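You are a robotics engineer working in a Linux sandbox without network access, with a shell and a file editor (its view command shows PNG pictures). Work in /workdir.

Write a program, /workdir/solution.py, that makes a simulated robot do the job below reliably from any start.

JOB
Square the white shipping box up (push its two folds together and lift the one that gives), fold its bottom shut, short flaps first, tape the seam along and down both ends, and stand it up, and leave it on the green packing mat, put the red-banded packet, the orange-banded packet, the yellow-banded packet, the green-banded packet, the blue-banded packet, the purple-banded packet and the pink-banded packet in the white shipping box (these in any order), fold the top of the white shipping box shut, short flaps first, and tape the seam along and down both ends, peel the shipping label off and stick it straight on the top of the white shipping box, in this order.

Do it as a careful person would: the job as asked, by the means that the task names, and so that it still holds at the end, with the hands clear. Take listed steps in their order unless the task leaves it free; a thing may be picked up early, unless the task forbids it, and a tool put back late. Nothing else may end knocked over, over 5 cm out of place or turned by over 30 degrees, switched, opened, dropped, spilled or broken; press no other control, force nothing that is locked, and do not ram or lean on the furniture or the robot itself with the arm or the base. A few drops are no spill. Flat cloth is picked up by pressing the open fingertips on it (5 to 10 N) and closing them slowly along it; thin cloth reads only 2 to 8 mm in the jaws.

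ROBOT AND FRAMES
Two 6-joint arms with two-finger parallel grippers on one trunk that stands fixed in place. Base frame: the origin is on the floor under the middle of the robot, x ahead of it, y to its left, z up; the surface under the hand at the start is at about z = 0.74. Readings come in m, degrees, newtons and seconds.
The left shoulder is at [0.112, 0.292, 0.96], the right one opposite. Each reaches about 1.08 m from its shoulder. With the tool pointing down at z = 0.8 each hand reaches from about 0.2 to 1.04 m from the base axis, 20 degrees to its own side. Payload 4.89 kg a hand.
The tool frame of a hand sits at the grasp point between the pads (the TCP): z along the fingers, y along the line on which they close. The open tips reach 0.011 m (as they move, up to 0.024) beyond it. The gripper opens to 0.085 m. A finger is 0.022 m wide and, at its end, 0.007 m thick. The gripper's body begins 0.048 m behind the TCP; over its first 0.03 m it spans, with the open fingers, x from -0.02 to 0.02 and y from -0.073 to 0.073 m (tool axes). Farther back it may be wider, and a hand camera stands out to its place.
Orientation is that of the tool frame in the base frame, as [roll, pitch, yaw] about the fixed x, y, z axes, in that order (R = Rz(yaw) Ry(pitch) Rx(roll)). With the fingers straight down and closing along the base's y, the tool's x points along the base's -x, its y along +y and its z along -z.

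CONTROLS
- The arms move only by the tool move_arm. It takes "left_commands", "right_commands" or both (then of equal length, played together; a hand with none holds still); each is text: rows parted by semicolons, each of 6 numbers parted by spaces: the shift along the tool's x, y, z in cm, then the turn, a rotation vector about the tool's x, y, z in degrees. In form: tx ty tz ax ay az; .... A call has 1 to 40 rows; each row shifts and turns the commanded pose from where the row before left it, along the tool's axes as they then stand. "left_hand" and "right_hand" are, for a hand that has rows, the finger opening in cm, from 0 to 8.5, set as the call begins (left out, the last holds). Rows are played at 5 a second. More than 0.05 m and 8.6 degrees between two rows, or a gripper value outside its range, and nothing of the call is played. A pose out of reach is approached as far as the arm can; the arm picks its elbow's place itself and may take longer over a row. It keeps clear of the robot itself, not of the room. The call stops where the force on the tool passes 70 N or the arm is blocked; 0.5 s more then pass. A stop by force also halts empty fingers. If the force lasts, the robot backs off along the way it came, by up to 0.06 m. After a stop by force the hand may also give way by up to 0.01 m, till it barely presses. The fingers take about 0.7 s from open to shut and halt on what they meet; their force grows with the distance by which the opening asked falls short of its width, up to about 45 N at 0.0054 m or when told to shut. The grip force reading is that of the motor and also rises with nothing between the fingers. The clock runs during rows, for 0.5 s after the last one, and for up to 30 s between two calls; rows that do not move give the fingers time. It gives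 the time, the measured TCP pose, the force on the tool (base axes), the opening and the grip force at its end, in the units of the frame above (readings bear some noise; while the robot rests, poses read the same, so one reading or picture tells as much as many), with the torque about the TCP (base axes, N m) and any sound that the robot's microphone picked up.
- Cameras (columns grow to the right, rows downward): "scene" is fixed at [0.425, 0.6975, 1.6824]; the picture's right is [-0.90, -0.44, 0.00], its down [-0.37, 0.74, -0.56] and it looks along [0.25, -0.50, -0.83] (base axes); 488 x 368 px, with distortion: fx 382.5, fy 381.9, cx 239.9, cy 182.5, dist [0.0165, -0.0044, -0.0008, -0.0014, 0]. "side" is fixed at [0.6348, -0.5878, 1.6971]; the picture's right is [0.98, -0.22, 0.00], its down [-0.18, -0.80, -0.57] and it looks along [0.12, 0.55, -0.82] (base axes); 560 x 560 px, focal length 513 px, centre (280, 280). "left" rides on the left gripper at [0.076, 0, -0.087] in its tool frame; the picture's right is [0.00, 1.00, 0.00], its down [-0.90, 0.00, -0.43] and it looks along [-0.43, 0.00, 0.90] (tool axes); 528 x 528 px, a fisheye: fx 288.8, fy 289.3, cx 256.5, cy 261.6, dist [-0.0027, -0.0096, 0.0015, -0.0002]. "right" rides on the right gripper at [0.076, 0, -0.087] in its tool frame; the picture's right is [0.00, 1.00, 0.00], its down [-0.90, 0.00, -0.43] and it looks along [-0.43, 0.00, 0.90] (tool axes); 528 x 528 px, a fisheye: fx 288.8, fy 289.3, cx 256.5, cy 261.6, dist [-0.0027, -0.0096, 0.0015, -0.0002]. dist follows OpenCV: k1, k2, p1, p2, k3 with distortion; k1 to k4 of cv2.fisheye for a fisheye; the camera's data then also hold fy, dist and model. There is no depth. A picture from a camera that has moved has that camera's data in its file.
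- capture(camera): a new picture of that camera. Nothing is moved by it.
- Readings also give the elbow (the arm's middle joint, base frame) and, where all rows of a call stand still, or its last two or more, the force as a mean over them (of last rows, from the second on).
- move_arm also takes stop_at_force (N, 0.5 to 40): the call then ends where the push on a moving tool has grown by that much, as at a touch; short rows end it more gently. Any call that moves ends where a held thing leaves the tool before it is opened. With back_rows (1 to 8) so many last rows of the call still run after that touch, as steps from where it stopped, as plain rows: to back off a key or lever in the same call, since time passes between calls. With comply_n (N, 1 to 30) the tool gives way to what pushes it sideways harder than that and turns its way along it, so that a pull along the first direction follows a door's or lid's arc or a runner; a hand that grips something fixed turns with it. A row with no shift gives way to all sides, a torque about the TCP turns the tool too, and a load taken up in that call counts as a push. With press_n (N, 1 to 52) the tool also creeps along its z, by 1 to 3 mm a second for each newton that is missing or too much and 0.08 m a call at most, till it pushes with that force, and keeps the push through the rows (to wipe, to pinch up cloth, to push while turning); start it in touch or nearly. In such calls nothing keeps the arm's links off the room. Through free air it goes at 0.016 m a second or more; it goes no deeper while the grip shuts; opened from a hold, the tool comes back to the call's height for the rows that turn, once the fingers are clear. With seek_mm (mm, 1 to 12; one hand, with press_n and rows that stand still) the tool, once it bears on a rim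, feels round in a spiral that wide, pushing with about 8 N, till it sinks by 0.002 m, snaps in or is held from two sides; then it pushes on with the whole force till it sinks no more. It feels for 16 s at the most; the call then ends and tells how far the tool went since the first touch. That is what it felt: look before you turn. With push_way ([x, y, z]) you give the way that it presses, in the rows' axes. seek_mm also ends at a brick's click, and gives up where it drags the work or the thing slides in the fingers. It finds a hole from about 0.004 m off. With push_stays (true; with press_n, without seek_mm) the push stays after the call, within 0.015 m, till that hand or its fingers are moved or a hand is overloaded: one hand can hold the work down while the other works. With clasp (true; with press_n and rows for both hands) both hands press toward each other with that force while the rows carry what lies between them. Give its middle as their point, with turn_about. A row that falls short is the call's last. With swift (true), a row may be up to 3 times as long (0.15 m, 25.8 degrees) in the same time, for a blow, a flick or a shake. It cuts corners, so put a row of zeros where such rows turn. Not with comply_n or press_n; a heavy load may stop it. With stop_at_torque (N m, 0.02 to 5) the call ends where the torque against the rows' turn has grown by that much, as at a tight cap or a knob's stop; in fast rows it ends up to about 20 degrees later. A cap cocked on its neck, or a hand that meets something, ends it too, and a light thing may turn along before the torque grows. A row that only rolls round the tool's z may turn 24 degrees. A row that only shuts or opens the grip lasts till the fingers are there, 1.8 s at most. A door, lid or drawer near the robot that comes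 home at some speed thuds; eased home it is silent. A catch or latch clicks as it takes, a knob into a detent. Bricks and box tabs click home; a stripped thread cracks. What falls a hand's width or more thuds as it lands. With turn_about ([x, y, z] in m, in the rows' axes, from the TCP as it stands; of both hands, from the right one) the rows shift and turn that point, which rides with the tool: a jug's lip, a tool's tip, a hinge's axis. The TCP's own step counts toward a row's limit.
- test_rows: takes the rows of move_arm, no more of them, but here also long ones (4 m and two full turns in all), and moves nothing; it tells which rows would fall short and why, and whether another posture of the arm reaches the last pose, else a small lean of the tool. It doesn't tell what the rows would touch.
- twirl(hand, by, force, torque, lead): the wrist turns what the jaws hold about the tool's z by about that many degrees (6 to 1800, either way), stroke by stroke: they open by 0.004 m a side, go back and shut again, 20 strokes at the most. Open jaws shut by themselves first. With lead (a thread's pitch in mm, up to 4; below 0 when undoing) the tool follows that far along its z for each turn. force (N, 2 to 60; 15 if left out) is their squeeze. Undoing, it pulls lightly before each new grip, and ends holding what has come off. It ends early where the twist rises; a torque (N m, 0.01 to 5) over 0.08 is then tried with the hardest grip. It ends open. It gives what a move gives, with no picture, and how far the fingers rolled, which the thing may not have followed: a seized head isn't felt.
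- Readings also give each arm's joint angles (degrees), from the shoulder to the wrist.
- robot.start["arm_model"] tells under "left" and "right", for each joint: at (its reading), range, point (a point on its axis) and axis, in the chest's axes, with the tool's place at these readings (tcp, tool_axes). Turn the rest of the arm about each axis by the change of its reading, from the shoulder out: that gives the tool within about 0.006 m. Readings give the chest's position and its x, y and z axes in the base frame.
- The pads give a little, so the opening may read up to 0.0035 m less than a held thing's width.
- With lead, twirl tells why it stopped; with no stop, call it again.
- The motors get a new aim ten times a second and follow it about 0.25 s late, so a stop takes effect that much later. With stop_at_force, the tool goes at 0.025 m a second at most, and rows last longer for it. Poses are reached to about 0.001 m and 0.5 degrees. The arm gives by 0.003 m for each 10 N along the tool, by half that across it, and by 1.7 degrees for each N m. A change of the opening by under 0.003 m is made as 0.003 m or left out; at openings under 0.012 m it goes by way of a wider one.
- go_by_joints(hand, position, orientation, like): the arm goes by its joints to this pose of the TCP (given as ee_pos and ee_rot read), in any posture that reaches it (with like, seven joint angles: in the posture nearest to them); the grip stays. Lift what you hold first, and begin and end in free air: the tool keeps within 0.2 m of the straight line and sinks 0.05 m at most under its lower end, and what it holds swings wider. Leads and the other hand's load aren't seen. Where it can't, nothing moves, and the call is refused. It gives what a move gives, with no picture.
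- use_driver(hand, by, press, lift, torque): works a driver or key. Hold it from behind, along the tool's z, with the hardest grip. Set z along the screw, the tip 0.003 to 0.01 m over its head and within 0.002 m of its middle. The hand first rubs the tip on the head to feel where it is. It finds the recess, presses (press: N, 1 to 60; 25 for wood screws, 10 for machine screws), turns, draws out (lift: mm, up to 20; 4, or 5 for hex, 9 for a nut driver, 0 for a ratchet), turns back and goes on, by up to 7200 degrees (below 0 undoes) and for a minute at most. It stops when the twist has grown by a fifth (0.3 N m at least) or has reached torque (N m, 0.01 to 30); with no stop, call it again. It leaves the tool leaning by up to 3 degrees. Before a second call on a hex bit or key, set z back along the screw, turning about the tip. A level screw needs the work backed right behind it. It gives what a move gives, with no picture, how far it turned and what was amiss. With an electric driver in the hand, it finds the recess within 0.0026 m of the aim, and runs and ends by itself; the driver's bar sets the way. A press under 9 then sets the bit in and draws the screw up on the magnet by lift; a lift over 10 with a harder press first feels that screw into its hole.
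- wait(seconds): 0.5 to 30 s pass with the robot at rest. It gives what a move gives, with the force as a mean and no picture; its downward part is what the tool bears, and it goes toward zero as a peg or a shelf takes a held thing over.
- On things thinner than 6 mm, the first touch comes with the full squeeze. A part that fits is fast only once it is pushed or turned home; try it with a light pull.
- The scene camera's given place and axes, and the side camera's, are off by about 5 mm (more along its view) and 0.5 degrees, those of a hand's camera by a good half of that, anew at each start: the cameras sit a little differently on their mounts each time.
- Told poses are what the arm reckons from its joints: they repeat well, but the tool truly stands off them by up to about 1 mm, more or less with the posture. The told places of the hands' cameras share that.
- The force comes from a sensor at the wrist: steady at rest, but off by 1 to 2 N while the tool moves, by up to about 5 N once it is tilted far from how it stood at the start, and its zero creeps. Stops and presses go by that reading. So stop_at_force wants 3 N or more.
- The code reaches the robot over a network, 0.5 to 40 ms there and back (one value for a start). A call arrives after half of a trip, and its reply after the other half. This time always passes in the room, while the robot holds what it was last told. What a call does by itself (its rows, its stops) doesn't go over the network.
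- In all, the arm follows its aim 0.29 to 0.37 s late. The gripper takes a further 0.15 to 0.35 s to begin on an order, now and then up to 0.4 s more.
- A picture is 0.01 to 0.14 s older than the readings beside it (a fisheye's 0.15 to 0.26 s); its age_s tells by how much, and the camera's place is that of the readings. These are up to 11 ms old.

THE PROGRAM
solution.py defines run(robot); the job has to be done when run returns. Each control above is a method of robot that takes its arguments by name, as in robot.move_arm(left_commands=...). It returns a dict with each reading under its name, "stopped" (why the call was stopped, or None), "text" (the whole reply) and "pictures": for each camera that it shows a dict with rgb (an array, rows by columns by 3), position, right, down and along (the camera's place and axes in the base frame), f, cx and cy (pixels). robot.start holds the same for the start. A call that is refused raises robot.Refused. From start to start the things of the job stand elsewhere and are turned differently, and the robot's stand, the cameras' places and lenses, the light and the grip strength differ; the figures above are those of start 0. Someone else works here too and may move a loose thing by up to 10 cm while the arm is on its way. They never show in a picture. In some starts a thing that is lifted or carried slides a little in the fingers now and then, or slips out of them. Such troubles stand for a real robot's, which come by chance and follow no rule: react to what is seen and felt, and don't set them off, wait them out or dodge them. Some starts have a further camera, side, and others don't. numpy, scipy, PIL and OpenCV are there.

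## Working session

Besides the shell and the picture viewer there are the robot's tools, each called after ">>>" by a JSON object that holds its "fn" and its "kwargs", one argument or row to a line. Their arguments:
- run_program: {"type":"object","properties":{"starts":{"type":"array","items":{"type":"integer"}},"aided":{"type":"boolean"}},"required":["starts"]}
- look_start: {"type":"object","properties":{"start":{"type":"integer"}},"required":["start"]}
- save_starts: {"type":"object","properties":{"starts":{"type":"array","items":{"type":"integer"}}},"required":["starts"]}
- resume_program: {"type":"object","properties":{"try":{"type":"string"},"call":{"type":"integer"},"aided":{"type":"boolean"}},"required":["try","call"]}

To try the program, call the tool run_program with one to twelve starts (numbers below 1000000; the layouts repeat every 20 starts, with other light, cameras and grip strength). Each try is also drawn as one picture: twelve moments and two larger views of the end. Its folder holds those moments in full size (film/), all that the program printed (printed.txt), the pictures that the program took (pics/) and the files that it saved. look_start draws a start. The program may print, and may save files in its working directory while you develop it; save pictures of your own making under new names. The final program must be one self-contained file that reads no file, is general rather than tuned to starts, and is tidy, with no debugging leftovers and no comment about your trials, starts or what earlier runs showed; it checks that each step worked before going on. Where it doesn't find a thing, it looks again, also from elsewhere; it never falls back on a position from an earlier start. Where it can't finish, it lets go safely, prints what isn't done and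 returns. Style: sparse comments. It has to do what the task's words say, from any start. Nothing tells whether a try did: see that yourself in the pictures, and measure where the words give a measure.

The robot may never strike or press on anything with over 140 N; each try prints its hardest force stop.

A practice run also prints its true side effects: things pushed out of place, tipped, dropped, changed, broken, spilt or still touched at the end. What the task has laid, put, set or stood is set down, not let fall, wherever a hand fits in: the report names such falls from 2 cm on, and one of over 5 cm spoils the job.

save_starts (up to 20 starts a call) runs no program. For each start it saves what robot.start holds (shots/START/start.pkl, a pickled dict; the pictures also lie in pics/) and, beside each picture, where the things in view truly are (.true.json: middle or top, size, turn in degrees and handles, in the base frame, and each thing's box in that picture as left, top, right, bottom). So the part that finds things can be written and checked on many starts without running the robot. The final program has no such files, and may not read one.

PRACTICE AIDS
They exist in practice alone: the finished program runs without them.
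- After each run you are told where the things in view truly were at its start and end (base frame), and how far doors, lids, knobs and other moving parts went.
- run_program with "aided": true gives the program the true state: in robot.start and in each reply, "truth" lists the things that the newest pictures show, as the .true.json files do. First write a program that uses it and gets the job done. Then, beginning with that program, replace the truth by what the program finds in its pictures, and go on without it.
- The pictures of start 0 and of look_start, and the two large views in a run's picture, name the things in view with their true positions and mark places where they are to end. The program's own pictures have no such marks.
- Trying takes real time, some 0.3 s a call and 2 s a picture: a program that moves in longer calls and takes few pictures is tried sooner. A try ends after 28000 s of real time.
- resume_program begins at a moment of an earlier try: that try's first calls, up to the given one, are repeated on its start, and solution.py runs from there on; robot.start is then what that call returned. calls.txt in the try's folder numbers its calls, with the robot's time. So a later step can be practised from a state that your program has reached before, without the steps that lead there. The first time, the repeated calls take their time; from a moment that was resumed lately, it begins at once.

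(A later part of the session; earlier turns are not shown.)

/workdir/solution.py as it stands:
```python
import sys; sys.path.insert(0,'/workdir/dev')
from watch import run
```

```bash
cd /workdir && cat src/e_box.py src/f_tape.py
```

```text
# ---------------------------------------------------------------- handling the box

def drag_flat(arms, flat, goal, confirm):
    """Slide the flat box over the mat under two fingertips."""
    def spot(hand, height):
        side = SIDE[hand]
        return fingertips([-0.015, side * 0.13, height], [0.15, -side * 0.25, -1], -X)

    arms.travel({hand: flat @ spot(hand, 0.12) for hand in SIDE}, grip=0)
    confirm()
    arms.fly({hand: flat @ spot(hand, 0.03) for hand in SIDE})
    idle = {hand: arms.force(hand) for hand in SIDE}
    arms.move({hand: flat @ spot(hand, 0.007) for hand in SIDE}, step=0.008, still=3)
    for hand in SIDE:
        arms.press(hand, -Z, 9, 0.0003, idle[hand], 0.012)
    held = {hand: inv(flat) @ arms.aim[hand] for hand in SIDE}
    path = [blend('left', flat, goal, s) for s in np.linspace(0, 1, 7)[1:]]
    arms.move({hand: [M @ held[hand] for M in path] for hand in SIDE}, step=0.012)
    arms.shift(SIDE, 0.1 * Z, step=0.02)


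def square_up(arms, flat, confirm):
    """Push the folds together, lift the right one and bend it on till it stops; from there it springs back to square."""
    def fold(hand, y, height, lean):
        inward = -SIDE[hand]
        z, face = np.array([0, inward * sin(lean), -cos(lean)]), np.array([0, inward * cos(lean), sin(lean)])
        return flat @ fingertips(np.array([0, y, height]) - 0.007 * face, z, -X)

    def left(angle, push):
        lean = np.interp(angle, [15, 50, 90], [10, 20, 35])
        return fold('left', 0.215 - push, 0.0035 + 0.014 * max(0, sin(lean) - 0.17), lean)

    def right(angle, push, inset):
        arm = 0.17 - inset
        return fold('right', -0.045 - arm * cos(angle) + push, np.interp(angle, [10, 50], [0.0025, 0.004]) + arm * sin(angle), 10)

    arms.travel({'left': fold('left', 0.225, 0.1, 10), 'right': fold('right', -0.225, 0.1, 10)}, grip=0)
    confirm()
    arms.descend({'left': fold('left', 0.224, 0.0035, 10), 'right': fold('right', -0.224, 0.0084, 10)})
    arms.move({'left': left(2, 0.014), 'right': right(2, 0.014, 0)}, step=0.005)
    arc = [(6, .014, 0), (12, .012, 0), (20, .008, 0), (30, .005, 0), (40, .004, 0), (50, .003, .002),
           (60, .002, .004), (70, .001, .006), (80, .001, .008), (88, 0, .009)]
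    arms.move({'left': [left(*step[:2]) for step in arc], 'right': [right(*step) for step in arc]}, step=0.015)
    arms.go('left', [shifted(arms.aim['left'], flat[:3, :3] @ [0, 0.06, 0.06]), fold('left', 0.365, 0.2, 10)])
    arms.go('right', [right(angle, 0, 0.011) for angle in (100, 110, 120, 128)], step=0.012)
    arms.lower({'right': shifted(arms.aim['right'], -0.07 * Z)}, 5, step=0.004)
    arms.wait(8)
    arms.go('right', raised('right', arms.aim['right'], TABLE + 0.225), step=0.006)
    arms.shift(['right'], [0, -0.1, 0.08])


def carry(arms, box, goal, confirm, rolling=None):
    """Clasp the box by its ends and set it down at goal; given its shape, also roll it over, away from the robot."""
    ahead = unit(X - Z)
    lean, camera_side = (47, 1) if rolling else (36, -1)

    def clasp(hand, out):
        inward = -SIDE[hand] * Y
        z, face = cos(lean) * ahead + sin(lean) * inward, cos(lean) * inward - sin(lean) * ahead
        return fingertips(-inward * (HALF_L + out) - 0.027 * ahead - 0.011 * face, z, camera_side * face, 0.05)

    def let_go(across):
        arms.shift(SIDE, -0.014 * Z, step=0.002, touch=3)
        arms.move({hand: shifted(arms.aim[hand], side * 0.025 * across + 0.003 * Z) for hand, side in SIDE.items()}, step=0.01)
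        arms.move({hand: within_reach(hand, shifted(arms.aim[hand], side * 0.04 * across + 0.15 * Z))
                   for hand, side in SIDE.items()})

    arms.travel({hand: within_reach(hand, shifted(box @ clasp(hand, 0.045), 0.13 * Z)) for hand in SIDE},
                grip=0.05)
    confirm()
    arms.descend({hand: box @ clasp(hand, 0.02) for hand in SIDE})
    idle = {hand: arms.force(hand) for hand in SIDE}
    arms.move({hand: box @ clasp(hand, -0.005) for hand in SIDE}, step=0.008, still=3)
    squeeze = np.mean([side * (arms.force(hand) - idle[hand]) @ box[:3, 1] for hand, side in SIDE.items()])
    if squeeze < 6:
        arms.move({hand: box @ clasp(hand, 0.04) for hand in SIDE})
        raise Trouble('the hands did not find the ends of the box')

    path = []
    for s in np.linspace(0, 1, 16):
        R = rot(Z, yaw_of(box) + s * (yaw_of(goal) - yaw_of(box))) @ rot(Y, 90 * s if rolling else 0)
        p = box[:3, 3] + s * (goal[:3, 3] - box[:3, 3])
        if rolling:
            p[2] = TABLE - np.min(np.vstack(rolling) @ R[2])
        path.append(frame(p + 0.008 * Z, R))
    arms.move({hand: [M @ clasp(hand, -0.005) for M in path] for hand in SIDE}, step=0.02, turn=6.1, still=2)
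    let_go(goal[:3, 1])


def fold_short_flaps(arms, box, bend, confirm):
    """Both at once, so that their pushes cancel; bent far in and held, they stay about level."""
    def at(hand, angle, out=0.002):
        outward = SIDE[hand] * Y
        along, normal = cos(angle) * Z - sin(angle) * outward, cos(angle) * outward + sin(angle) * Z
        lean = np.interp(angle, [0, 90, 130, 165], [35, 30, 22, 9])
        point = 0.1317 * outward + 0.047 * Z + 0.068 * along
        return box @ touching(point, normal, -sin(lean) * outward - cos(lean) * Z, outward, out)

    arms.travel({hand: shifted(at(hand, 0, 0.04), 0.07 * Z) for hand in SIDE}, grip=0)
    confirm()
    arms.move({hand: at(hand, 0, 0.012) for hand in SIDE}, step=0.02)
    blocked = arms.move({hand: [at(hand, a) for a in np.linspace(0, bend, 16)] for hand in SIDE}, step=0.006, touch=22)
    trace('BLOCKED short') if blocked else 0
    arms.wait(12)
    arms.move({hand: [at(hand, a, 0.004) for a in (125, 100, 75, 50)] for hand in SIDE}, step=0.015)
    arms.move({hand: shifted(arms.aim[hand], SIDE[hand] * 0.06 * box[:3, 1] + 0.09 * Z) for hand in SIDE})


def fold_long_flaps(arms, box, confirm):
    """Both at once. They catch on short flaps that stand too high."""
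    def at(hand, angle, out=0.002):
        outward, own_side = SIDE[hand] * box[:3, 0], SIDE[hand] * Y
        along, normal = cos(angle) * Z - sin(angle) * outward, cos(angle) * outward + sin(angle) * Z
        point = box[:3, 3] + 0.0867 * outward + 0.051 * Z + 0.066 * along
        return touching(point, normal, -sin(38) * own_side - cos(38) * Z, outward, out)

    arms.travel({hand: within_reach(hand, shifted(at(hand, 0, 0.04), 0.08 * Z)) for hand in SIDE}, grip=0)
    confirm()
    arms.move({hand: at(hand, 0, 0.014) for hand in SIDE}, step=0.02)
    caught = arms.move({hand: [at(hand, a) for a in np.linspace(0, 50, 6)] for hand in SIDE}, step=0.005, touch=18)
    if caught:
        arms.move({hand: at(hand, 0, 0.03) for hand in SIDE}, step=0.01)
    else:
        arms.move({hand: [at(hand, a) for a in np.linspace(60, 92, 4)] for hand in SIDE}, step=0.008)
        arms.wait(8)
        arms.move({hand: [at(hand, a, 0.004) for a in (75, 60, 45, 30)] for hand in SIDE}, step=0.012)
    arms.move({hand: shifted(arms.aim[hand], [0, SIDE[hand] * 0.08, 0.08]) for hand in SIDE})
    if caught:
        raise Trouble('the long flaps caught on the short ones')


# ---------------------------------------------------------------- taping

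ROLLER_PUSH = 7
GUN_GRASP = tool([0.045, 0, 0], [sin(30), 0, -cos(30)], X)


def gun_grasp(gun, about=GUN_GRASP[:3, 3]):
    """The grasp on the lying gun, turned by the few degrees that keep the last joint off its stop."""
    for turn in (0, 2, -2, *range(4, 20, 2)):
        pose = gun @ frame(about, rot(Z, turn)) @ frame(-about) @ GUN_GRASP
        if all(in_reach('right', shifted(pose, up * Z)) for up in (0, 0.06, 0.12)):
            return pose
    raise Trouble('the tape gun is out of reach')


def gun_carry_pose(grasp):
    p = np.array([min(grasp[0, 3], 0.68), grasp[1, 3], 1.1])
    z = unit([1, 0, -1])
    return tool(p, z, rot(z, 0.9 * roll_of('right', grasp)) @ -wrist('right', p, z)[1])


def reach_for_gun(arms, gun):
    grasp = gun_grasp(gun)
    arms.travel({'left': arms.rest_pose('left'), 'right': gun_carry_pose(grasp)})
    arms.fly({'right': shifted(grasp, 0.12 * Z)}, grip=0.085)


def grip_gun(arms, gun):
    """False if there is no room for the hand."""
    grasp = gun_grasp(gun)
    arms.go('right', shifted(grasp, 0.075 * Z), grip=0.046, still=2)
    if not arms.lower({'right': grasp}, 15):
        arms.go('right', shifted(grasp, 0.075 * Z))
        return False
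    arms.grip('right', 0)
    if not 0.016 < arms.opening('right') < 0.027:
        arms.grip('right', 0.046)
        raise Trouble('the fingers missed the handle of the tape gun')
    return True


def slide_gun(arms, gun, goal):
    """By the end of its handle, over the table."""
    tail = frame(-0.083 * X)
    if grip_gun(arms, gun @ tail):
        arms.go('right', gun_grasp(goal @ tail), step=0.004, turn=2, touch=25)
        arms.grip('right', 0.046)


def lift_gun(arms, gun):
    grasp = gun_grasp(gun)
    arms.go('right', [shifted(grasp, 0.12 * Z), gun_carry_pose(grasp)], step=0.025, carrying=True)


def put_gun_back(arms, gun):
    grasp = gun_grasp(gun, ROLL * X)
    arms.fly({'right': [gun_carry_pose(grasp), shifted(grasp, 0.12 * Z), shifted(grasp, 0.07 * Z)]}, step=0.03, carrying=True)
    arms.lower({'right': shifted(grasp, -0.003 * Z)}, 9, step=0.003, carrying=True)
    arms.grip('right', 0.046)
    arms.go('right', [shifted(grasp, 0.12 * Z), gun_carry_pose(grasp)])


def hold_down(arms, over, onto, grip, force):
    arms.fly({'left': over}, grip=grip)
    idle = arms.force('left')
    arms.go('left', onto, step=0.008, still=3)
    arms.press('left', -Z, force, 0.0004, idle, 0.02)


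def tape_seam(arms, box, hold_on_gun, confirm):
    """One strip, up the right end, along the seam and down the left end."""
    held = GUN_GRASP

    def measure():
        nonlocal held
        held = hold_on_gun()
        if held is None:
            raise Trouble('the tape gun does not sit in the hand as it should')

    def gun(y, z, lean, x=0.0):
        R = rot(X, -lean) @ np.c_[-Z, -Y, -X]
        return box @ frame(np.array([x, y, z]) - R @ ROLLER, R) @ held

    def across(y, height):
        return box @ fingertips([0, y, height + 0.0055], [0, -sin(30), -cos(30)], Y, 0.085)

    def beside(height):
        z = box[:3, :3] @ unit([-0.75, -0.6, -1])
        return touching(apply(box, [0.071, 0.085, height]), Z, z, -X)

    def land(into, give):
        into, idle = box[:3, :3] @ into, arms.force('right')
        arms.shift(['right'], 0.005 * into, step=0.003, still=3, carrying=True)
        arms.press('right', into, ROLLER_PUSH, give, idle, 0.03)
        return into, ROLLER_PUSH, give, idle

    def roll(push, *strokes):
        arms.press('right', *push, 0.012)
        for stroke in strokes:
            arms.shift(['right'], box[:3, :3] @ stroke, step=0.006, still=3, carrying=True)
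            arms.press('right', *push, 0.012)

    def steer(*poses):
        measure()
        arms.go('right', [gun(*pose) for pose in poses], step=0.008, turn=5, still=3, carrying=True)

    wall, top = HALF_L + ROLLER_RADIUS, LID + ROLLER_RADIUS
    arms.fly({'right': gun(-wall - 0.04, 0.08, -25)}, step=0.03, carrying=True)
    arms.travel({'left': across(0.1, 0.19)}, grip=0.085)
    confirm()
    measure()
    hold_down(arms, across(0.1, 0.12), across(0.1, LID - 0.006), 0.085, 26)
    arms.go('right', gun(-wall - 0.02, 0.004, -50), step=0.02, carrying=True)
    steer((-wall - 0.004, 0.004, -50))
    roll(land(Y, 0.001), 0.022 * Z, 0.022 * Z)
    steer((-wall - 0.003, 0.048, -50), (-wall - 0.003, 0.058, -35), (-wall + 0.001, top + 0.001, -15),
          (-HALF_L, top + 0.004, 8), (-0.117, top + 0.004, 22))
    push = land(-Z, 0.0005)
    roll(push, 0.025 * Y, 0.028 * Y)
    arms.go('left', [across(0.1, LID + 0.01), across(0.12, 0.11)], step=0.012)
    hold_down(arms, [beside(0.12), beside(0.07)], beside(LID - 0.003), 0, 24)
    roll(push, *[0.038 * Y] * 5)
    steer((0.124, top + 0.004, 22), (HALF_L + 0.004, top + 0.004, 40), (wall + 0.003, top - 0.003, 55),
          (wall + 0.004, 0.048, 61))
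    roll(land(-Y, 0.001), -0.023 * Z, -0.023 * Z)
    steer((wall + 0.004, 0.002, 61), (wall + 0.012, 0.002, 45))
    arms.go('right', [gun(wall + 0.04, 0.04, 42), gun(wall + 0.01, 0.12, 38, -0.01),
                      gun(0.05, 0.14, 30, -0.04), gun(-0.14, 0.14, 0, -0.02)], step=0.03, carrying=True)
    arms.go('left', [beside(LID + 0.01), shifted(beside(0.13), 0.08 * Y)], step=0.015)
```

```bash
cd /workdir && cat src/g_packets.py src/h_label.py src/z_job.py
```

```text
# ---------------------------------------------------------------- packets

PACKET = np.array([0.094, 0.043, 0.02])
PACKET_GRASP = tool([0, 0, 0.028], -Z, X)
FLOOR = 0.007 - LID
# Places in the box (across, along, layer): flat, and out of the way of the short flaps when these are bent in.
SLOTS = [(x, y, 0) for x in (0.053, -0.056, -0.002) for y in (0.051, -0.051)] + [(0, 0, 1)]


def packet_grasp(packet, box):
    """Of the two grasps across the packet, one that is in reach and keeps the hand off the box."""
    def room(P):
        outline = apply(inv(box) @ P, block((-0.04, 0.04), (-0.06, 0.06), [0]).tolist() + [[0.1, 0, 0]])
        return np.max(abs(outline[:, :2]) - [HALF_W, HALF_L], axis=1).min()

    options = [packet @ planar(0, 0, 0, turn) @ PACKET_GRASP for turn in (0, 180)]
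    options = [P for P in options if in_reach('left', P) and in_reach('left', shifted(P, 0.1 * Z)) and room(P) > 0.003]
    return max(options, key=lambda P: 5000 * min(room(P), 0.04) - abs(roll_of('left', P)), default=None)


def hook_behind(packet, goal):
    """A way to draw the packet, and the steepest pose in reach that has the fingers behind it."""
    for lean, aside, turn in product(range(24, 55, 3), (0, 12, -12, 24, -24), (0, 10, -10)):
        way = rot(Z, aside) @ unit((goal - packet[:3, 3]) * [1, 1, 0])
        z = -sin(lean) * way - cos(lean) * Z
        depth = abs(way @ packet[:3, :3]) @ PACKET / 2 + 0.013 + 0.0003 * lean
        hook = touching(packet[:3, 3] - depth * way + 0.008 * Z, Z, z, rot(z, turn) @ Z)
        if in_reach('left', hook) and in_reach('left', shifted(hook, 0.15 * way)):
            return way, hook
    raise Trouble('a packet lies out of reach')


def drag_packet(arms, packet, goal):
    """For a packet that can't be grasped where it lies."""
    way, hook = hook_behind(packet, goal)
    arms.travel({'left': hook @ frame(-0.07 * Z)}, grip=0.022)
    if not arms.lower({'left': hook}, 8):
        raise Trouble('the fingers found no room behind a packet')
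    arms.go('left', shifted(hook, min(0.15, (goal - packet[:3, 3]) @ way) * way), step=0.005, touch=20)
    arms.go('left', [shifted(arms.aim['left'], -0.01 * way), shifted(arms.aim['left'], 0.08 * Z)], step=0.015)


def grip_packet(arms, grasp):
    arms.go('left', shifted(grasp, 0.035 * Z), grip=0.061)
    if not arms.lower({'left': grasp}, 10):
        raise Trouble('the fingers landed on a packet')
    arms.grip('left', 0.034)
    if not 0.038 < arms.opening('left') < 0.048:
        arms.grip('left', 0.061)
        raise Trouble('the fingers missed a packet')


def put_packet_back(arms, grasp):
    arms.travel({'left': shifted(grasp, 0.03 * Z)}, step=0.025, carrying=True)
    arms.go('left', grasp, step=0.003, touch=6)
    arms.grip('left', 0.061)
    arms.shift(['left'], 0.08 * Z)


def stow_packet(arms, box, slot, confirm):
    """Beside a wall the hand leans inward; a packet that lands on its neighbour is tried again farther out."""
    x, y, layer = slot
    laid = planar(x, y, FLOOR + layer * PACKET[2], -90 if y >= 0 else 90)
    lean = 18 if x > 0.02 else -25 if x < -0.02 else 0
    edge = frame(laid[:3, 3] - np.sign(lean) * PACKET[1] / 2 * X)
    rolled = edge @ frame(R=rot(Y, -lean)) @ inv(edge)
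    down = box @ rolled @ laid @ PACKET_GRASP
    level = box @ shifted(laid, [-x, -0.2 * y, 0.05]) @ PACKET_GRASP
    over = raised('left', level, CLEAR)
    arms.travel({'left': over}, step=0.025, carrying=True)
    confirm()
    if not arms.lower({'left': level}, 15, carrying=True):
        raise Trouble('the packet met something on its way into the box')
    for out in (0, 0.007, 0.014):
        goal = shifted(down, np.sign(y) * out * box[:3, 1])
        arms.go('left', shifted(goal, 0.024 * Z), step=0.025, still=2, carrying=True)
        arms.lower({'left': shifted(goal, 0.001 * Z)}, 5, step=0.002, carrying=True)
        trace('short by', arms.aim['left'][2, 3] - down[2, 3]) if arms.aim['left'][2, 3] - down[2, 3] > 0.003 else 0
        if arms.aim['left'][2, 3] < goal[2, 3] + 0.008:
            break
    if not arms.holds('left'):
        raise Trouble('the packet slipped out of the fingers')
    arms.grip('left', 0.05)
    return [arms.aim['left'] @ frame(-0.025 * Z), level, over]


# ---------------------------------------------------------------- the label

LABEL_SPOT = planar(0.036, 0, LID, 90)


def pinch(label, x, height, pitch):
    """The right hand's pose for holding the label's near end by its faces."""
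    return label @ fingertips([x, 0, height], [cos(pitch), 0, -sin(pitch)], Y)


def reach_for_label(arms, label):
    arms.travel({'right': pinch(label, -0.11, 0.12, 22)}, grip=0.022)


def peel_label(arms, label):
    arms.go('right', pinch(label, -0.085, 0.008, 22), step=0.025, still=2)
    if not arms.lower({'right': pinch(label, -0.046, 0.004, 22)}, 5):
        arms.go('right', [pinch(label, -0.1, 0.008, 22), pinch(label, -0.11, 0.12, 22)], step=0.02)
        raise Trouble('the fingers ran into the label feeder')
    arms.grip('right', 0)
    arms.go('right', [pinch(label, -0.045, 0.025, 22), pinch(label, -0.035, 0.07, 26), pinch(label, -0.03, 0.15, 35)],
            step=0.006)


def dab(arms, label, x, y=0.0):
    def finger(height):
        return touching(apply(label, [x, y, height]), Z, label[:3, :3] @ [-sin(20), 0, -cos(20)], -X)

    hold_down(arms, finger(0.012), finger(0), 0, 8)


def lay_label(arms, spot):
    """Lay the far end down first, pin it with the left hand, let go and press the rest on."""
    def held(height):
        return pinch(spot, 0.06 - np.sqrt(0.105 ** 2 - height ** 2), height, 35)

    arms.fly({'right': [shifted(held(0.085), 0.04 * Z), held(0.085)]}, step=0.02)
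    arms.go('right', [held(height) for height in (0.07, 0.055, 0.04, 0.028, 0.017)], step=0.005, still=2)
    arms.travel({'left': fingertips(apply(spot, [0.06, 0, 0.08]), spot[:3, :3] @ [-sin(20), 0, -cos(20)], -X)}, grip=0)
    for x in (0.048, 0.024, 0):
        dab(arms, spot, x)
        if x:
            arms.shift(['left'], 0.012 * Z)
    arms.grip('right', 0.018)
    arms.go('right', [pinch(spot, -0.09, 0.017, 35), pinch(spot, -0.14, 0.1, 35)], step=0.006)
    for x in (-0.024, -0.048):
        arms.shift(['left'], 0.025 * Z)
        dab(arms, spot, x)
    arms.shift(['left'], 0.1 * Z)


# ---------------------------------------------------------------- the job

class Job:
    def __init__(self, robot):
        self.arms = Arms(robot)
        self.eyes = Eyes(self.arms)
        self.shape, self.box = FLAT, None
        self.doubted = None
        self.gun_home = None

    def attempt(self, action, *arguments):
        """False, with the hands drawn back, if the action ran into trouble."""
        try:
            action(*arguments)
            return True
        except Trouble as trouble:
            print('Setback:', trouble)
            self.arms.back_off()
            return False

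    def spot(self, shape, dx, dy, yaw=0):
        return placed(shape, self.eyes.mat[0, 3] + dx, self.eyes.mat[1, 3] + dy, yaw)

    def locate(self, *options):
        self.shape, self.box = self.eyes.find_box([*options, (self.shape, self.box)])

    def confirm(self, hands=SIDE):
        """A last look before the hands go down. A doubt that a full look has settled doesn't count again."""
        settled = self.doubted is not None and gap(self.doubted, self.box)[0] < 0.006
        if not settled and not self.eyes.box_is_at(self.shape, self.box, hands):
            self.doubted = self.box
            raise Trouble('the box has moved')
        self.doubted = None

    def bring(self, dx, dy, yaw=0, distance=0.02, turn=5):
        """Have the box at that place on the mat."""
        goal = self.spot(self.shape, dx, dy, yaw)
        for _ in range(5):
            if np.all(np.less(gap(self.box, goal), (distance, turn))):
                return
            if self.attempt(drag_flat if self.shape is FLAT else carry, self.arms, self.box, goal, self.confirm):
                self.box = goal
            self.locate()
        raise Trouble('the box could not be brought into place')

    def advance(self, place, action, shape, goal=None):
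        """Act on the box at that place until it is seen in the new shape."""
        for _ in range(4):
            self.bring(*place)
            self.attempt(action)
            self.locate((shape, self.box if goal is None else goal))
            if self.shape is shape:
                return
        raise Trouble('the box did not come into shape')

    def roll_over(self, shape, dx, dy):
        goal = self.spot(shape, dx, dy)
        self.advance((dx, dy, 0, 0.11, 15), lambda: carry(self.arms, self.box, goal, self.confirm, self.shape), shape, goal)

    def toward_middle(self, depth):
        return np.clip(-self.eyes.mat[1, 3], -0.01 if depth == LID else -0.04, 0.04)

    def bring_askew(self, less=0):
        """To the place for the long flaps and the tape, where the arms clear each other and the leaflet."""
        x, y = self.eyes.mat[:2, 3]
        dx, dy = -0.07 - 0.15 * max(0, x - 0.75), np.clip(-y, -0.07, 0.04)
        self.bring(dx, dy, 44 - 62 * (x + dx - 0.75) + 100 * (y + dy) - less, 0.015, 3.3)

    def square(self):
        self.eyes.find_mat()
        self.box = self.spot(FLAT, 0, 0)
        self.locate()
        tube = lying(OPEN_END)
        self.advance((-0.06, -0.005, 0, 0.012, 4), lambda: square_up(self.arms, self.box, self.confirm),
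                     tube, self.spot(tube, -0.06, 0.088))
        self.roll_over(standing(OPEN_END, 0, 0), -0.06, self.toward_middle(OPEN_END))

    def fold(self, depth, bend):
        half_shut, creased = standing(depth, 88, 0), standing(depth, 90, 50)
        for _ in range(3):
            self.advance((-0.06, self.toward_middle(depth), 0, 0.045, 10),
                         lambda: fold_short_flaps(self.arms, self.box, bend, self.confirm), half_shut)
            self.bring_askew(0 if depth == LID else 3)
            self.attempt(fold_long_flaps, self.arms, self.box, self.confirm)
            self.locate((creased, self.box))
            if self.shape is creased:
                return
        raise Trouble('the long flaps do not close')

    def take_gun(self):
        found = self.eyes.find_gun()
        reach_for_gun(self.arms, found)
        gun = self.eyes.gun_below()
        if gun is None or gap(gun, found)[0] > 0.03:
            raise Trouble('the tape gun has moved')
        if not grip_gun(self.arms, gun):
            aside = np.clip(self.eyes.mat[1, 3] - 0.32 - gun[1, 3], -0.03, 0.03) * Y
            slide_gun(self.arms, gun, shifted(gun, aside) if self.gun_home is None else self.gun_home)
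            raise Trouble('there was no room to grip the tape gun')
        if self.gun_home is None:
            self.gun_home = gun
        self.eyes.calibrate_on_gun()
        lift_gun(self.arms, gun)

    def return_gun(self):
        for _ in range(4):
            if self.gun_home is None:
                return
            if self.arms.holds('right') or self.attempt(self.take_gun):
                self.arms.rest(['left'])
                if self.attempt(put_gun_back, self.arms, self.gun_home):
                    self.gun_home = None
        raise Trouble('the tape gun could not be put back')

    def tape(self, depth):
        shut = standing(depth, 90, 90)
        for _ in range(4):
            self.bring_askew()
            if self.attempt(self.take_gun):
                self.attempt(tape_seam, self.arms, self.box, self.eyes.hold_on_gun, lambda: self.confirm(['left']))
            self.return_gun()
            self.locate((shut, self.box))
            if self.shape is shut:
                self.bring(*((-0.04, 0) if depth == LID else (-0.07, 0.02)))
                if self.eyes.tape_is_whole(self.box):
                    return
        raise Trouble('the tape does not cover the seam and both ends')

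    def stand_up(self):
        self.roll_over(lying(LID), -0.055, 0.03)
        self.roll_over(standing(LID, 0, 0), -0.06, 0.025)

    def pack_one(self, name, packet, slots, waiting):
        def confirm():
            seen = self.eyes.packet_below(name, self.box)
            if seen is None or np.linalg.norm((seen - packet)[:2, 3]) > 0.025:
                raise Trouble('the %s-banded packet has moved' % name)
            return seen

        grasp = packet_grasp(packet, self.box)
        if grasp is not None:
            self.arms.travel({'left': shifted(grasp, 0.1 * Z)}, grip=0.061)
            packet = confirm()
            grasp = packet_grasp(packet, self.box)
        if grasp is None:
            drag_packet(self.arms, packet, apply(self.eyes.mat, [-0.04, 0.39, 0]))
            return
        grip_packet(self.arms, grasp)
        try:
            way_out = stow_packet(self.arms, self.box, slots[0], lambda: self.confirm(['right']))
        except Trouble:
            self.arms.wait(1)
            if self.arms.holds('left'):
                put_packet_back(self.arms, grasp)
            raise
        slots.pop(0)
        waiting.remove(name)
        self.arms.go('left', way_out, step=0.025)

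    def pack(self):
        slots, waiting, packets = list(SLOTS), list(BANDS), {}
        for _ in range(3 * len(BANDS)):
            if not waiting:
                return self.locate()
            self.bring(-0.06, 0.02, 0, 0.03, 8)
            self.eyes.turn_to(self.box[:3, 3] + 0.08 * Z, 0.34, 0.34, hands=['right'])
            packets = packets or self.eyes.find_packets(waiting, self.box)
            if not packets:
                inside = self.eyes.packets_inside(self.box)
                waiting = [name for name in waiting if name not in inside]
                if waiting:
                    break
                continue
            name = min(packets, key=lambda name: packets[name][0, 3])
            if not self.attempt(self.pack_one, name, packets.pop(name), slots, waiting):
                self.locate()
        raise Trouble('not in the box: the packets banded ' + ', '.join(waiting))

    def stick_label(self):
        for _ in range(2):
            label = self.eyes.find_label()
            reach_for_label(self.arms, label)
            if self.eyes.label_is_at(label):
                break
        peel_label(self.arms, label)
        seen = self.eyes.find_box([(self.shape, self.box)], ['left'])[1]
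        if np.any(np.greater(gap(seen, self.box), (0.01, 4))):
            self.box = seen
        self.arms.rest(['left'])
        lay_label(self.arms, self.box @ LABEL_SPOT)

    def label(self):
        for _ in range(3):
            self.bring(-0.04, 0)
            self.attempt(self.stick_label)
            self.locate()
            if self.eyes.label_is_on(self.box @ LABEL_SPOT):
                return self.bring(-0.04, 0, 0, 0.045, 30)
        raise Trouble('the label is not on the box')

    def steps(self):
        return [('square the box up', self.square),
                ('fold its bottom shut', lambda: self.fold(OPEN_END, 147)),
                ('tape its bottom', lambda: self.tape(OPEN_END)),
                ('stand it up', self.stand_up),
                ('put the packets in', self.pack),
                ('fold its top shut', lambda: self.fold(LID, 144)),
                ('tape its top', lambda: self.tape(LID)),
                ('stick the label on', self.label)]

    def retire(self):
        """Whatever a hand still holds is set down first."""
        self.arms.back_off()
        for hand in SIDE:
            if self.arms.holds(hand):
                self.arms.go(hand, shifted(self.arms.aim[hand], (TABLE - self.arms.aim[hand][2, 3]) * Z), step=0.005, touch=6)
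                self.arms.grip(hand, 0.06)
        self.arms.rest(grip=0.085)


def run(robot):
    job = Job(robot)
    steps = job.steps()
    try:
        while steps:
            steps[0][1]()
            steps.pop(0)
    except Trouble as trouble:
        print('Given up: %s. Not done: %s.' % (trouble, ', '.join(name for name, _ in steps)))
    job.attempt(job.retire)
```

```bash
cd /workdir && cat dev/watch.py dev/logs.py dev/job.py dev/build.py dev/pic.py; ls runs | tail -20; cat /tmp/q2.py /tmp/p1.py
```

```text
"""Runs the real program; with aid, compares what it saw with the truth and logs the pictures. Nothing of it steers."""
import job,pickle,time
from job import *
LOG=[]; S=dict(truth={},ids=[],n=0,job=None); ERR={}
def clock(): return round(S['job'].arms.reply['clock'])
def say(*a): print(clock(),*a)
job.trace=lambda *a: LOG.append(dict(kind='trace',a=a)) if a[0] in('hub','at','pressed') else say(*[np.round(v,4) if isinstance(v,(np.ndarray,float,tuple)) else v for v in a])
def err(k,v,lim,*more):
    v=np.array(v,float); ERR[k]=np.maximum(ERR.get(k,0),abs(v))
    if np.any(abs(v)>lim): say('OFF',k,v.round(1),*more,'pic',[i[0] for i in S['ids']])
def d(p,q,per=360): return [*((p-q)[:2,3]*1000),wrap(yaw_of(p)-yaw_of(q),per)]
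def tbox(shape):
    t=S['truth'].get('box inside')
    if t is None: return None
    M=placed(shape,*t['top'][:2],wrap(t['yaw']+90,180))
    if shape is FLAT: return M@frame([0.045,-0.085,0])
    if len(shape)==1: return M@frame([0.045 if shape[0][:,0].max()>0.1 else -0.045,0,0])
    return M
def angles(): return ' '.join('%s=%.0f'%(''.join(w[0] for w in n.split()[1:]),t['now']) for n,t in sorted(S['truth'].items()) if 'now' in t and abs(t['now'])>3 and abs(t['now']-90)>1.5)
class Robot:
    def __init__(s,r): s.r=r; s.start=r.start; s.Refused=r.Refused; s.calls=0; s.heard=[]
    def __getattr__(s,n):
        def f(**k):
            s.calls+=1; r=getattr(s.r,n)(**k)
            if n=='capture':
                S['truth'].update({t['name'].replace('white shipping ',''):t for t in r.get('truth',[])}); S['ids'].append((S['n'],k['camera'],S['job'].arms.opening(k['camera']))); S['n']+=1
            for h in re.findall(r'heard: (.*)',r.get('text','')):
                s.heard.append(h)
                if not re.match('rip|snap',h): say('heard',h[:60],'call',s.calls)
            return r
        return f
def hook(cls,name,after,before=None):
    f=getattr(cls,name)
    def g(s,*a,**k):
        if before: before(s,*a)
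        r=f(s,*a,**k); after(s,r,*a)
        if name!='views': LOG.append(dict(kind=name,ids=S['ids'],truth=S['truth'],mat=S['job'].eyes.mat,args=[x for x in a if isinstance(x,(np.ndarray,list,str)) and not(isinstance(x,list) and x and isinstance(x[0],View))],result=r))
        return r
    setattr(cls,name,g)
tp=lambda t: planar(*t['centre'][:2],TABLE,t['yaw'])
def fresh(s,*a): S['truth']={}; S['ids']=[]
def a_box(s,r,options,*a):
    b=tbox(r[0]); an=angles()
    if b is not None: err('box',d(r[1],b),[8,8,3.5])
    if r[0] is not options[0][0]: say('OTHER SHAPE',an,'pic',[i[0] for i in S['ids']])
    elif an!=S.get('an') and an: S['line'].append(an)
    S['an']=an
def a_at(s,r,shape,box,*a):
    b=tbox(shape)
    if not r or (b is not None and gap(b,box)[0]>0.009): say('box_is_at',r,'true off',b is not None and np.round(d(b,box)),'pic',[i[0] for i in S['ids']])
def a_gun(s,r,*a):
    t=S['truth'].get('blue tape gun')
    if r is None: say('no gun',[i[0] for i in S['ids']])
    elif t: err('gun',d(r,true_gun(t)),[6,6,3])
def a_hold(s,r):
    t=S['truth'].get('blue tape gun')
    if r is None: say('no hold',[i[0] for i in S['ids']]); return
    G=s.arms.pose('right')@inv(r); sag=turn_between(GUN_GRASP,r)[1]
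    S['line'].append('sag%.0f'%sag) if abs(sag-S.get('sag',99))>2.5 else 0; S['sag']=sag
    if t: err('hold',(apply(inv(G),t['centre'])-[0.091,0.0175,0])*1000,[5,5,5])
def a_packet(s,r,name,*a):
    t=S['truth'].get(name+'-banded packet')
    if r is None: say('no packet',name,t and t['centre'],[i[0] for i in S['ids']])
    elif t: err('packet',[*apply(inv(tp(t)),r[:3,3])[:2]*1000,d(r,tp(t),180)[2]],[4.5,7,9],name)
def a_packets(s,r,names,*a):
    if len(r)<len(names): say('packets missing',set(names)-set(r))
def a_label(s,r,*a):
    t=S['truth'].get('shipping label')
    if t: err('label',d(r,tp(t),90),[5,5,3])
def a_on(s,r,spot):
    t=S['truth'].get('shipping label'); b=tbox(S['job'].shape); b=S['job'].box if b is None else b
    say('label on',r,t and ((apply(inv(b),t['centre'])*1000).round(),round(wrap(t['yaw']-yaw_of(b),180),1),t['tilt'],t['foot_top_z']))
hook(Eyes,'views',lambda *a:0,fresh); hook(Eyes,'find_box',a_box); hook(Eyes,'box_is_at',a_at); hook(Eyes,'gun_below',a_gun); hook(Eyes,'find_gun',a_gun)
hook(Eyes,'hold_on_gun',a_hold); hook(Eyes,'packet_below',a_packet); hook(Eyes,'find_packets',a_packets); hook(Eyes,'find_label',a_label); hook(Eyes,'label_is_on',a_on)
hook(Eyes,'label_is_at',lambda *a:0); hook(Eyes,'find_mat',lambda *a:0); hook(Eyes,'packets_inside',lambda s,r,*a:say('inside',list(r)))
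hook(Eyes,'tape_is_whole',lambda s,r,*a: r or say('TAPE NOT WHOLE',[i[0] for i in S['ids']]))
_init,_steps,_attempt=Job.__init__,Job.steps,Job.attempt
def init(s,robot): _init(s,robot); S['job']=s
def steps(s):
    def w(n,f):
        def g():
            S['line']=[]; S['sag']=99; c=s.arms.robot.calls
            try: f()
            finally: S['all'].append('%s@%d[%s]'%(n.split()[0],c,'; '.join(S['line']))); pickle.dump(LOG,open('log.pkl','wb'))
        return n,g
    return [w(*x) for x in _steps(s)][:S.get('upto',99)]
def attempt(s,*a):
    r=_attempt(s,*a)
    if not r: say('  (call %d)'%s.arms.robot.calls)
    return r
Job.__init__,Job.steps,Job.attempt=init,steps,attempt
_grip=job.lift_gun
def lift(arms,g): S['grip']=round(arms.reply['right_grip_force']); _grip(arms,g)
job.lift_gun=lift
def run(robot):
    S['all']=[]; R=Robot(robot)
    try: job.run(R)
    finally: print(' '.join(S['all'])); print('grip',S.get('grip'),'t',clock(),'calls',R.calls,' '.join('%s%s'%(k,v.round().astype(int)) for k,v in ERR.items()))
import sys,glob,pickle,json; sys.path.insert(0,'/workdir/dev')
import numpy as np
from PIL import Image
from job import *
def picture(f):
    d=json.load(open(f.replace('.png','.json'))); d['rgb']=np.array(Image.open(f).convert('RGB')); d['file']=f; return d
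def folder(run): return sorted(glob.glob('/workdir/runs/%s'%(run if '_' in run else run+'*')))[-1]
def files(run): return sorted((f for f in glob.glob(folder(run)+'/pics/*.png') if not f.split('/')[-1].startswith('000_')),key=lambda f:int(f.split('/')[-1].split('_')[0]))
def log(run): return [e for e in pickle.load(open(folder(run)+'/log.pkl','rb')) if e['kind']!='trace']
def entry(run,n): return [e for e in log(run) if n in [i[0] for i in e['ids']]][0]
class Still:
    def rest(s,h): pass
class Off(Eyes):
    """Eyes on the logged pictures of one entry."""
    def __init__(s,run):
        super().__init__(Still()); s.fs=files(run); s.white={h:white_of(picture(f)) for h,f in zip(SIDE,s.fs)}
    def at(s,e): s.e=e; s.mat=e['mat']; return s
    def views(s,h=None): return [View(picture(s.fs[n]),s.white[h],o) for n,h,o in s.e['ids']]
    def look_down(s,*a,**k): return s.views()
import glob
import numpy as np
np.set_printoptions(precision=4,suppress=True,linewidth=200)
def trace(*a): print(*[np.round(v,4) if isinstance(v,(np.ndarray,float)) else v for v in a])
for _f in sorted(glob.glob('/workdir/src/*.py')): exec(compile(open(_f).read(),_f,'exec'))
def things(arms): return {t['name'].replace('white shipping ',''):t for t in arms.reply.get('truth',[])}
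def tell(arms,tag=''):
    th=things(arms)
    o=' '.join('%s=%.0f'%(''.join(w[0] for w in n.split()[1:]).upper()+('k' if 'back' in n else ''),t['now']) for n,t in sorted(th.items()) if 'now' in t and abs(t['now'])>0.6)
    for k in('box','box inside'):
        if k in th: o+=' %s %s %s'%(k,th[k].get('centre',th[k].get('top')),th[k]['yaw'])
    print('%s t=%.0f'%(tag,arms.reply['clock']),o)
def snap(arms,c='side'):
    r=arms.robot.capture(camera=c); arms.reply=dict(arms.reply,truth=r.get('truth',[])); return r

def true_mat(arms): return things(arms)['green packing mat']['top'][:2]
def true_flat(arms):
    t=things(arms)['box']; M=planar(*t['centre'][:2],TABLE,t['yaw']+90); return M@frame([0,-0.085,0])
def true_box(arms,z):
    t=things(arms)['box inside']; return planar(*t['top'][:2],z,wrap(t['yaw']+90,180))
def true_gun(t): return planar(*t['centre'][:2],TABLE+GUN_HEIGHT,t['yaw'])@frame([-0.091,-0.0185,0])
import glob,re,ast
HEAD='''"""Squares a flat shipping box, folds and tapes its bottom, packs it, folds and tapes its top, and labels it.

Things are found with the hand cameras, and every step is checked before the next begins.
Lengths are in metres and angles in degrees; poses are 4 x 4 matrices in the base frame.
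"""
'''
text=''.join(open(f).read() for f in sorted(glob.glob('/workdir/src/*.py')))
text=''.join(l for l in text.splitlines(True) if not l.lstrip().startswith('trace('))
assert 'trace' not in text
ast.parse(text)
open('/workdir/final.py','w').write(HEAD+text)
print(len(text.splitlines()),'lines; longest',max(map(len,text.splitlines())))
import sys; sys.path.insert(0,'/workdir/dev')
from logs import *
from mont import mont
fs=files(sys.argv[1]); ns=[int(n) for n in sys.argv[2].split(',')]
mont([fs[n] for n in ns],'/workdir/v/m.png',min(len(ns),int(sys.argv[3]) if len(sys.argv)>3 else 3),int(sys.argv[4]) if len(sys.argv)>4 else 480)
052_start106
052_start107
053_start101
053_start103
053_start104
054_start101
054_start103
055_start101
055_start103
055_start109
055_start110
056_start111
056_start112
056_start113
056_start114
056_start115
056_start116
056_start117
056_start118
056_start119
import sys; sys.path.insert(0,'/workdir/dev')
from logs import *
for run in sys.argv[1:]:
    L=pickle.load(open(folder(run)+'/log.pkl','rb')); print(run); o=[]
    for e in L:
        if e['kind']=='trace' and e['a'][0]=='pressed': a=e['a']; o.append('%s%+.1f/%.1fN'%(a[1][0],a[2]*1000,a[3]))
        if e['kind']=='hold_on_gun': o.append('|')
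        if e['kind']=='tape_is_whole': print(' '.join(o),e['result']); o=[]
import sys; sys.path.insert(0,'/workdir/dev')
from logs import *
def layout(st):
    T={}
    for f in glob.glob(f'/workdir/shots/{st}/pics/*.true.json'):
        for t in json.load(open(f))['things']: T[t['name']]=t
    return T
if __name__=='__main__':
  for st in range(20):
    T=layout(st); mat=np.array(T['green packing mat']['top'][:2])
    o=[]
    for n in BANDS:
        t=T.get(n+'-banded packet')
        if not t: o.append(n+'?'); continue
        P=planar(*t['centre'][:2],TABLE,t['yaw'])
        res=[packet_grasp(P,planar(mat[0]-0.06,mat[1]+dy,TABLE+LID,0)) is not None for dy in (0.02,-0.01,-0.04,-1)]
        if not all(res): o.append('%s rel(%.3f %.3f) r=%.3f yaw%d %s'%(n,*(P[:2,3]-mat),np.hypot(P[0,3]-.06,P[1,3]-.42),wrap(t['yaw'],180),''.join('01'[r] for r in res)))
    l=T.get('shipping label'); g=T.get('blue tape gun')
    print(st,mat,'label',l and (np.round(l['centre'][:2]-mat,3),l['yaw']),'gun',g and (np.round(g['centre'][:2]-mat,3),g['yaw']),' | '.join(o))
```

```bash
cd /workdir && python3 dev/build.py && cp final.py solution.py && python3 -c "import ast;ast.parse(open('solution.py').read())" && cat runs/056_start114/printed.txt && cat runs/056_start119/printed.txt && cat runs/056_start118/printed.txt
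```

```text
1311 lines; longest 130
235 OFF hold [ 1.5  0.6 -6.5] pic [32]
374 no hold [38]
Setback: the tape gun does not sit in the hand as it should
376   (call 172)
428 ['right_joint angles: [-1.3, 65.7, 0.0, 19.7, 58.4, 38.9, 175.2]', 'right hand out of reach, approached as far as the arm can: row 12 (row 12: joint 6 at its end (1 is at the shoulder); short by 0.006 m and 2.0 degrees)']
Setback: a pose is out of reach
431   (call 188)
457 ['right_joint angles: [-1.1, 66.4, 0.0, 18.9, 58.6, 38.9, 175.7]', 'right hand out of reach, approached as far as the arm can: row 13 (row 13: joint 6 at its end (1 is at the shoulder); short by 0.006 m and 2.0 degrees)']
Setback: a pose is out of reach
460   (call 198)
486 ['right_joint angles: [-1.2, 66.4, 0.0, 18.9, 58.4, 39.0, 175.6]', 'right hand out of reach, approached as far as the arm can: row 13 (row 13: joint 6 at its end (1 is at the shoulder); short by 0.006 m and 2.0 degrees)']
Setback: a pose is out of reach
488   (call 208)
514 ['right_joint angles: [-1.2, 66.5, 0.0, 18.9, 58.5, 39.0, 175.7]', 'right hand out of reach, approached as far as the arm can: row 13 (row 13: joint 6 at its end (1 is at the shoulder); short by 0.006 m and 2.0 degrees)']
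Setback: a pose is out of reach
517   (call 218)
543 ['right_joint angles: [-1.2, 65.9, 0.0, 19.4, 58.2, 38.9, 175.1]', 'right hand out of reach, approached as far as the arm can: row 12 (row 12: joint 6 at its end (1 is at the shoulder); short by 0.006 m and 2.0 degrees)']
Setback: a pose is out of reach
546   (call 228)
Given up: the box could not be brought into place. Not done: tape its bottom, stand it up, put the packets in, fold its top shut, tape its top, stick the label on.
square@0[bw=178; bw=87 lw=93 rw=93] fold@53[lbf=87; bbf=51 fbf=51 lbf=88] tape@88[sag0; sag11]
grip 22 t 562 calls 233 box[4 5 1] gun[3 3 1] hold[2 1 6]
76 OFF box [ 3.   8.2 -0.5] pic [12, 13]
240 OFF hold [5.3 0.9 2.2] pic [34]
252 OFF hold [6.  0.6 1.5] pic [35]
318 OFF hold [6.7 1.  0.3] pic [37]
334 press 0.0112 3.8802 [-6.4  4.8  4.7] [-9.4  6.2 -2.8]
Setback: the right hand met nothing to press on
336   (call 149)
378 ['right_joint angles: [-1.6, 55.4, 0.0, 32.0, 65.7, 40.1, -175.4]', 'right hand out of reach, approached as far as the arm can: row 13 (row 13: joint 6 at its end (1 is at the shoulder); short by 0.007 m and 3.0 degrees)']
Setback: a pose is out of reach
380 ['right_joint angles: [-3.1, 49.2, 0.0, 31.4, 58.5, 40.6, -175.6]', 'right hand out of reach, approached as far as the arm can: row 7 (row 7: joint 6 at its end (1 is at the shoulder); short by 0.008 m and 1.0 degrees)']
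Given up: a pose is out of reach. Not done: tape its bottom, stand it up, put the packets in, fold its top shut, tape its top, stick the label on.
square@0[bw=178; bw=87 lw=93 rw=93] fold@50[lw=88 rbf=88; bbf=50 fbf=50 lw=88] tape@85[sag0; sag11; lw=88]
grip 29 t 388 calls 161 box[4 8 2] gun[4 6 0] hold[7 2 2]
Setback: a hand met something on its way down
45   (call 27)
52 OTHER SHAPE bw=178 pic [14, 15]
Setback: a hand met something on its way down
67   (call 39)
74 OTHER SHAPE bw=178 pic [20, 21]
Setback: a hand met something on its way down
89   (call 51)
96 OTHER SHAPE bw=178 pic [26, 27]
Setback: a hand met something on its way down
111   (call 63)
118 OTHER SHAPE bw=178 pic [32, 33]
Given up: the box did not come into shape. Not done: square the box up, fold its bottom shut, tape its bottom, stand it up, put the packets in, fold its top shut, tape its top, stick the label on.
square@0[bw=178]
grip None t 123 calls 70 box[1 3 2]
```

>>> {"fn": "run_program", "kwargs": {
  "starts": [120]
}}

```text
start 120: the program ran to its end; ended at 1164 s after 483 calls; force stops 0; side effects: none; picture: runs/057_start120/film.png
truly, at the start (base frame, m): white shipping box middle [0.74, 0.135, 0.742], turned -90.0 degrees; green packing mat top [0.747, 0.05, 0.74], turned 90.0 degrees; red-banded packet middle [0.609, 0.363, 0.75], turned -157.0 degrees; white shipping box inside top [0.695, 0.135, 0.828], turned -90.0 degrees; orange-banded packet middle [0.719, 0.346, 0.75], turned -92.0 degrees; yellow-banded packet middle [0.846, 0.328, 0.75], turned 8.0 degrees; green-banded packet middle [0.919, 0.456, 0.75], turned 60.0 degrees; blue-banded packet middle [0.605, 0.478, 0.75], turned -121.0 degrees; purple-banded packet middle [0.744, 0.572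, 0.75], turned -177.0 degrees; pink-banded packet middle [0.801, 0.459, 0.75], turned -40.0 degrees; shipping label middle [0.798, -0.415, 0.815], turned -90.0 degrees; white shipping box back bottom flap middle [0.646, -0.035, 0.752], turned to 0.0 degrees (shut 90.0, open 0.0); white shipping box right bottom flap middle [0.65, -0.08, 0.745], turned to -0.0 degrees (shut 90.0, open 0.0); white shipping box front bottom flap middle [0.646, 0.135, 0.742], turned to 0.0 degrees (shut 90.0, open 0.0); white shipping box back wall middle [0.74, -0.035, 0.752], turned to 178.0 degrees (shut 90.0, open 0.0); white shipping box left bottom flap middle [0.65, 0.18, 0.749], turned to 0.0 degrees (shut 90.0, open 0.0)
truly, at the end (base frame, m): white shipping box middle [0.792, 0.048, 0.792], turned -90.0 degrees; green packing mat top [0.747, 0.05, 0.74], turned 90.0 degrees; red-banded packet middle [0.761, -0.007, 0.757], turned 90.0 degrees; white shipping box inside top [0.705, 0.049, 0.748], turned -90.0 degrees; orange-banded packet middle [0.642, 0.099, 0.757], turned -90.0 degrees; yellow-banded packet middle [0.7, -0.005, 0.757], turned -91.0 degrees; green-banded packet middle [0.704, 0.047, 0.778], turned 90.0 degrees; blue-banded packet middle [0.757, 0.099, 0.757], turned -91.0 degrees; purple-banded packet middle [0.648, -0.005, 0.757], turned 89.0 degrees; pink-banded packet middle [0.701, 0.099, 0.757], turned 89.0 degrees; shipping label middle [0.741, 0.047, 0.846], turned 0.0 degrees; white shipping box left top flap middle [0.706, 0.136, 0.839], turned to 89.9 degrees (shut 90.0, open 0.0)
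truly, parts that move: white shipping box back bottom flap turns from 90 (shut) to 0 (open) degrees: 0 at the start, 0 to 90.3 on the way, 90.1 at the end; white shipping box right bottom flap turns from 90 (shut) to 0 (open) degrees: -0 at the start, -0 to 146.1 on the way, 89.7 at the end; white shipping box front bottom flap turns from 90 (shut) to 0 (open) degrees: 0 at the start, 0 to 90.3 on the way, 90 at the end; white shipping box back wall turns from 90 (shut) to 0 (open) degrees: 178 at the start, 55.4 to 178 on the way, 91.2 at the end; white shipping box left bottom flap turns from 90 (shut) to 0 (open) degrees: 0 at the start, 0 to 146.4 on the way, 89.7 at the end; white shipping box left wall turns from 90 (shut) to 0 (open) degrees: 2 at the start, 2 to 124.6 on the way, 88.8 at the end; white shipping box right wall turns from 90 (shut) to 0 (open) degrees: 2 at the start, 2 to 135 on the way, 88.8 at the end; white shipping box right top flap turns from 90 (shut) to 0 (open) degrees: -0 at the start, -0 to 142 on the way, 89.9 at the end
```

View /workdir/runs/057_start120/film.png

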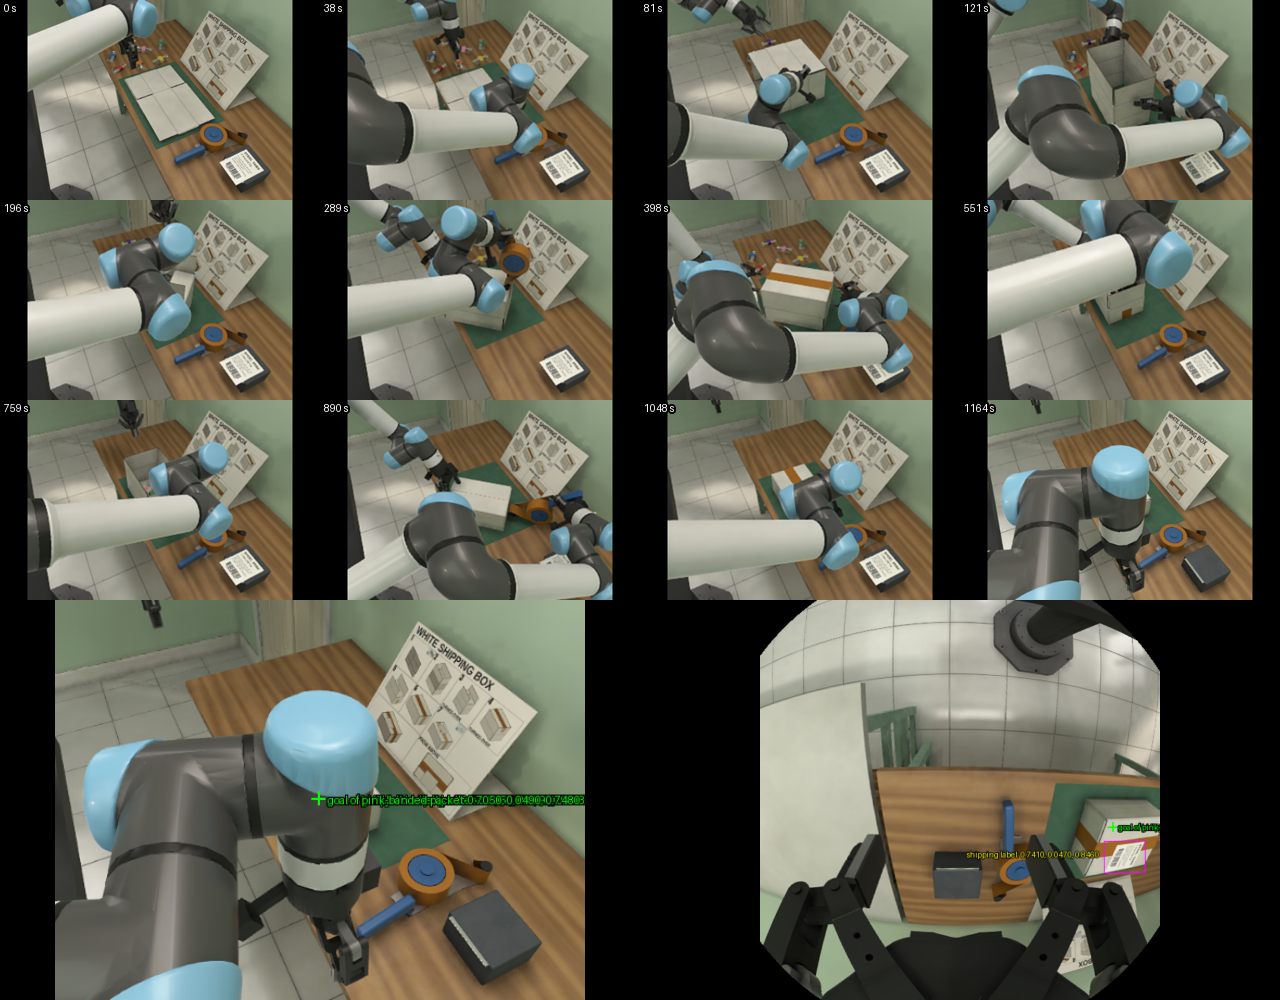

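```bash
cd /workdir && cat runs/057_start120/printed.txt; cp final.py dev/fallback057.py; ls runs/057_start120 runs/057_start120/film
```

```text
runs/057_start120:
calls.txt
film
film.png
pics
printed.txt
solution.py

runs/057_start120/film:
00_0s.png
01_38s.png
02_81s.png
03_121s.png
04_196s.png
05_289s.png
06_398s.png
07_551s.png
08_759s.png
09_890s.png
10_1048s.png
11_1164s.png
```

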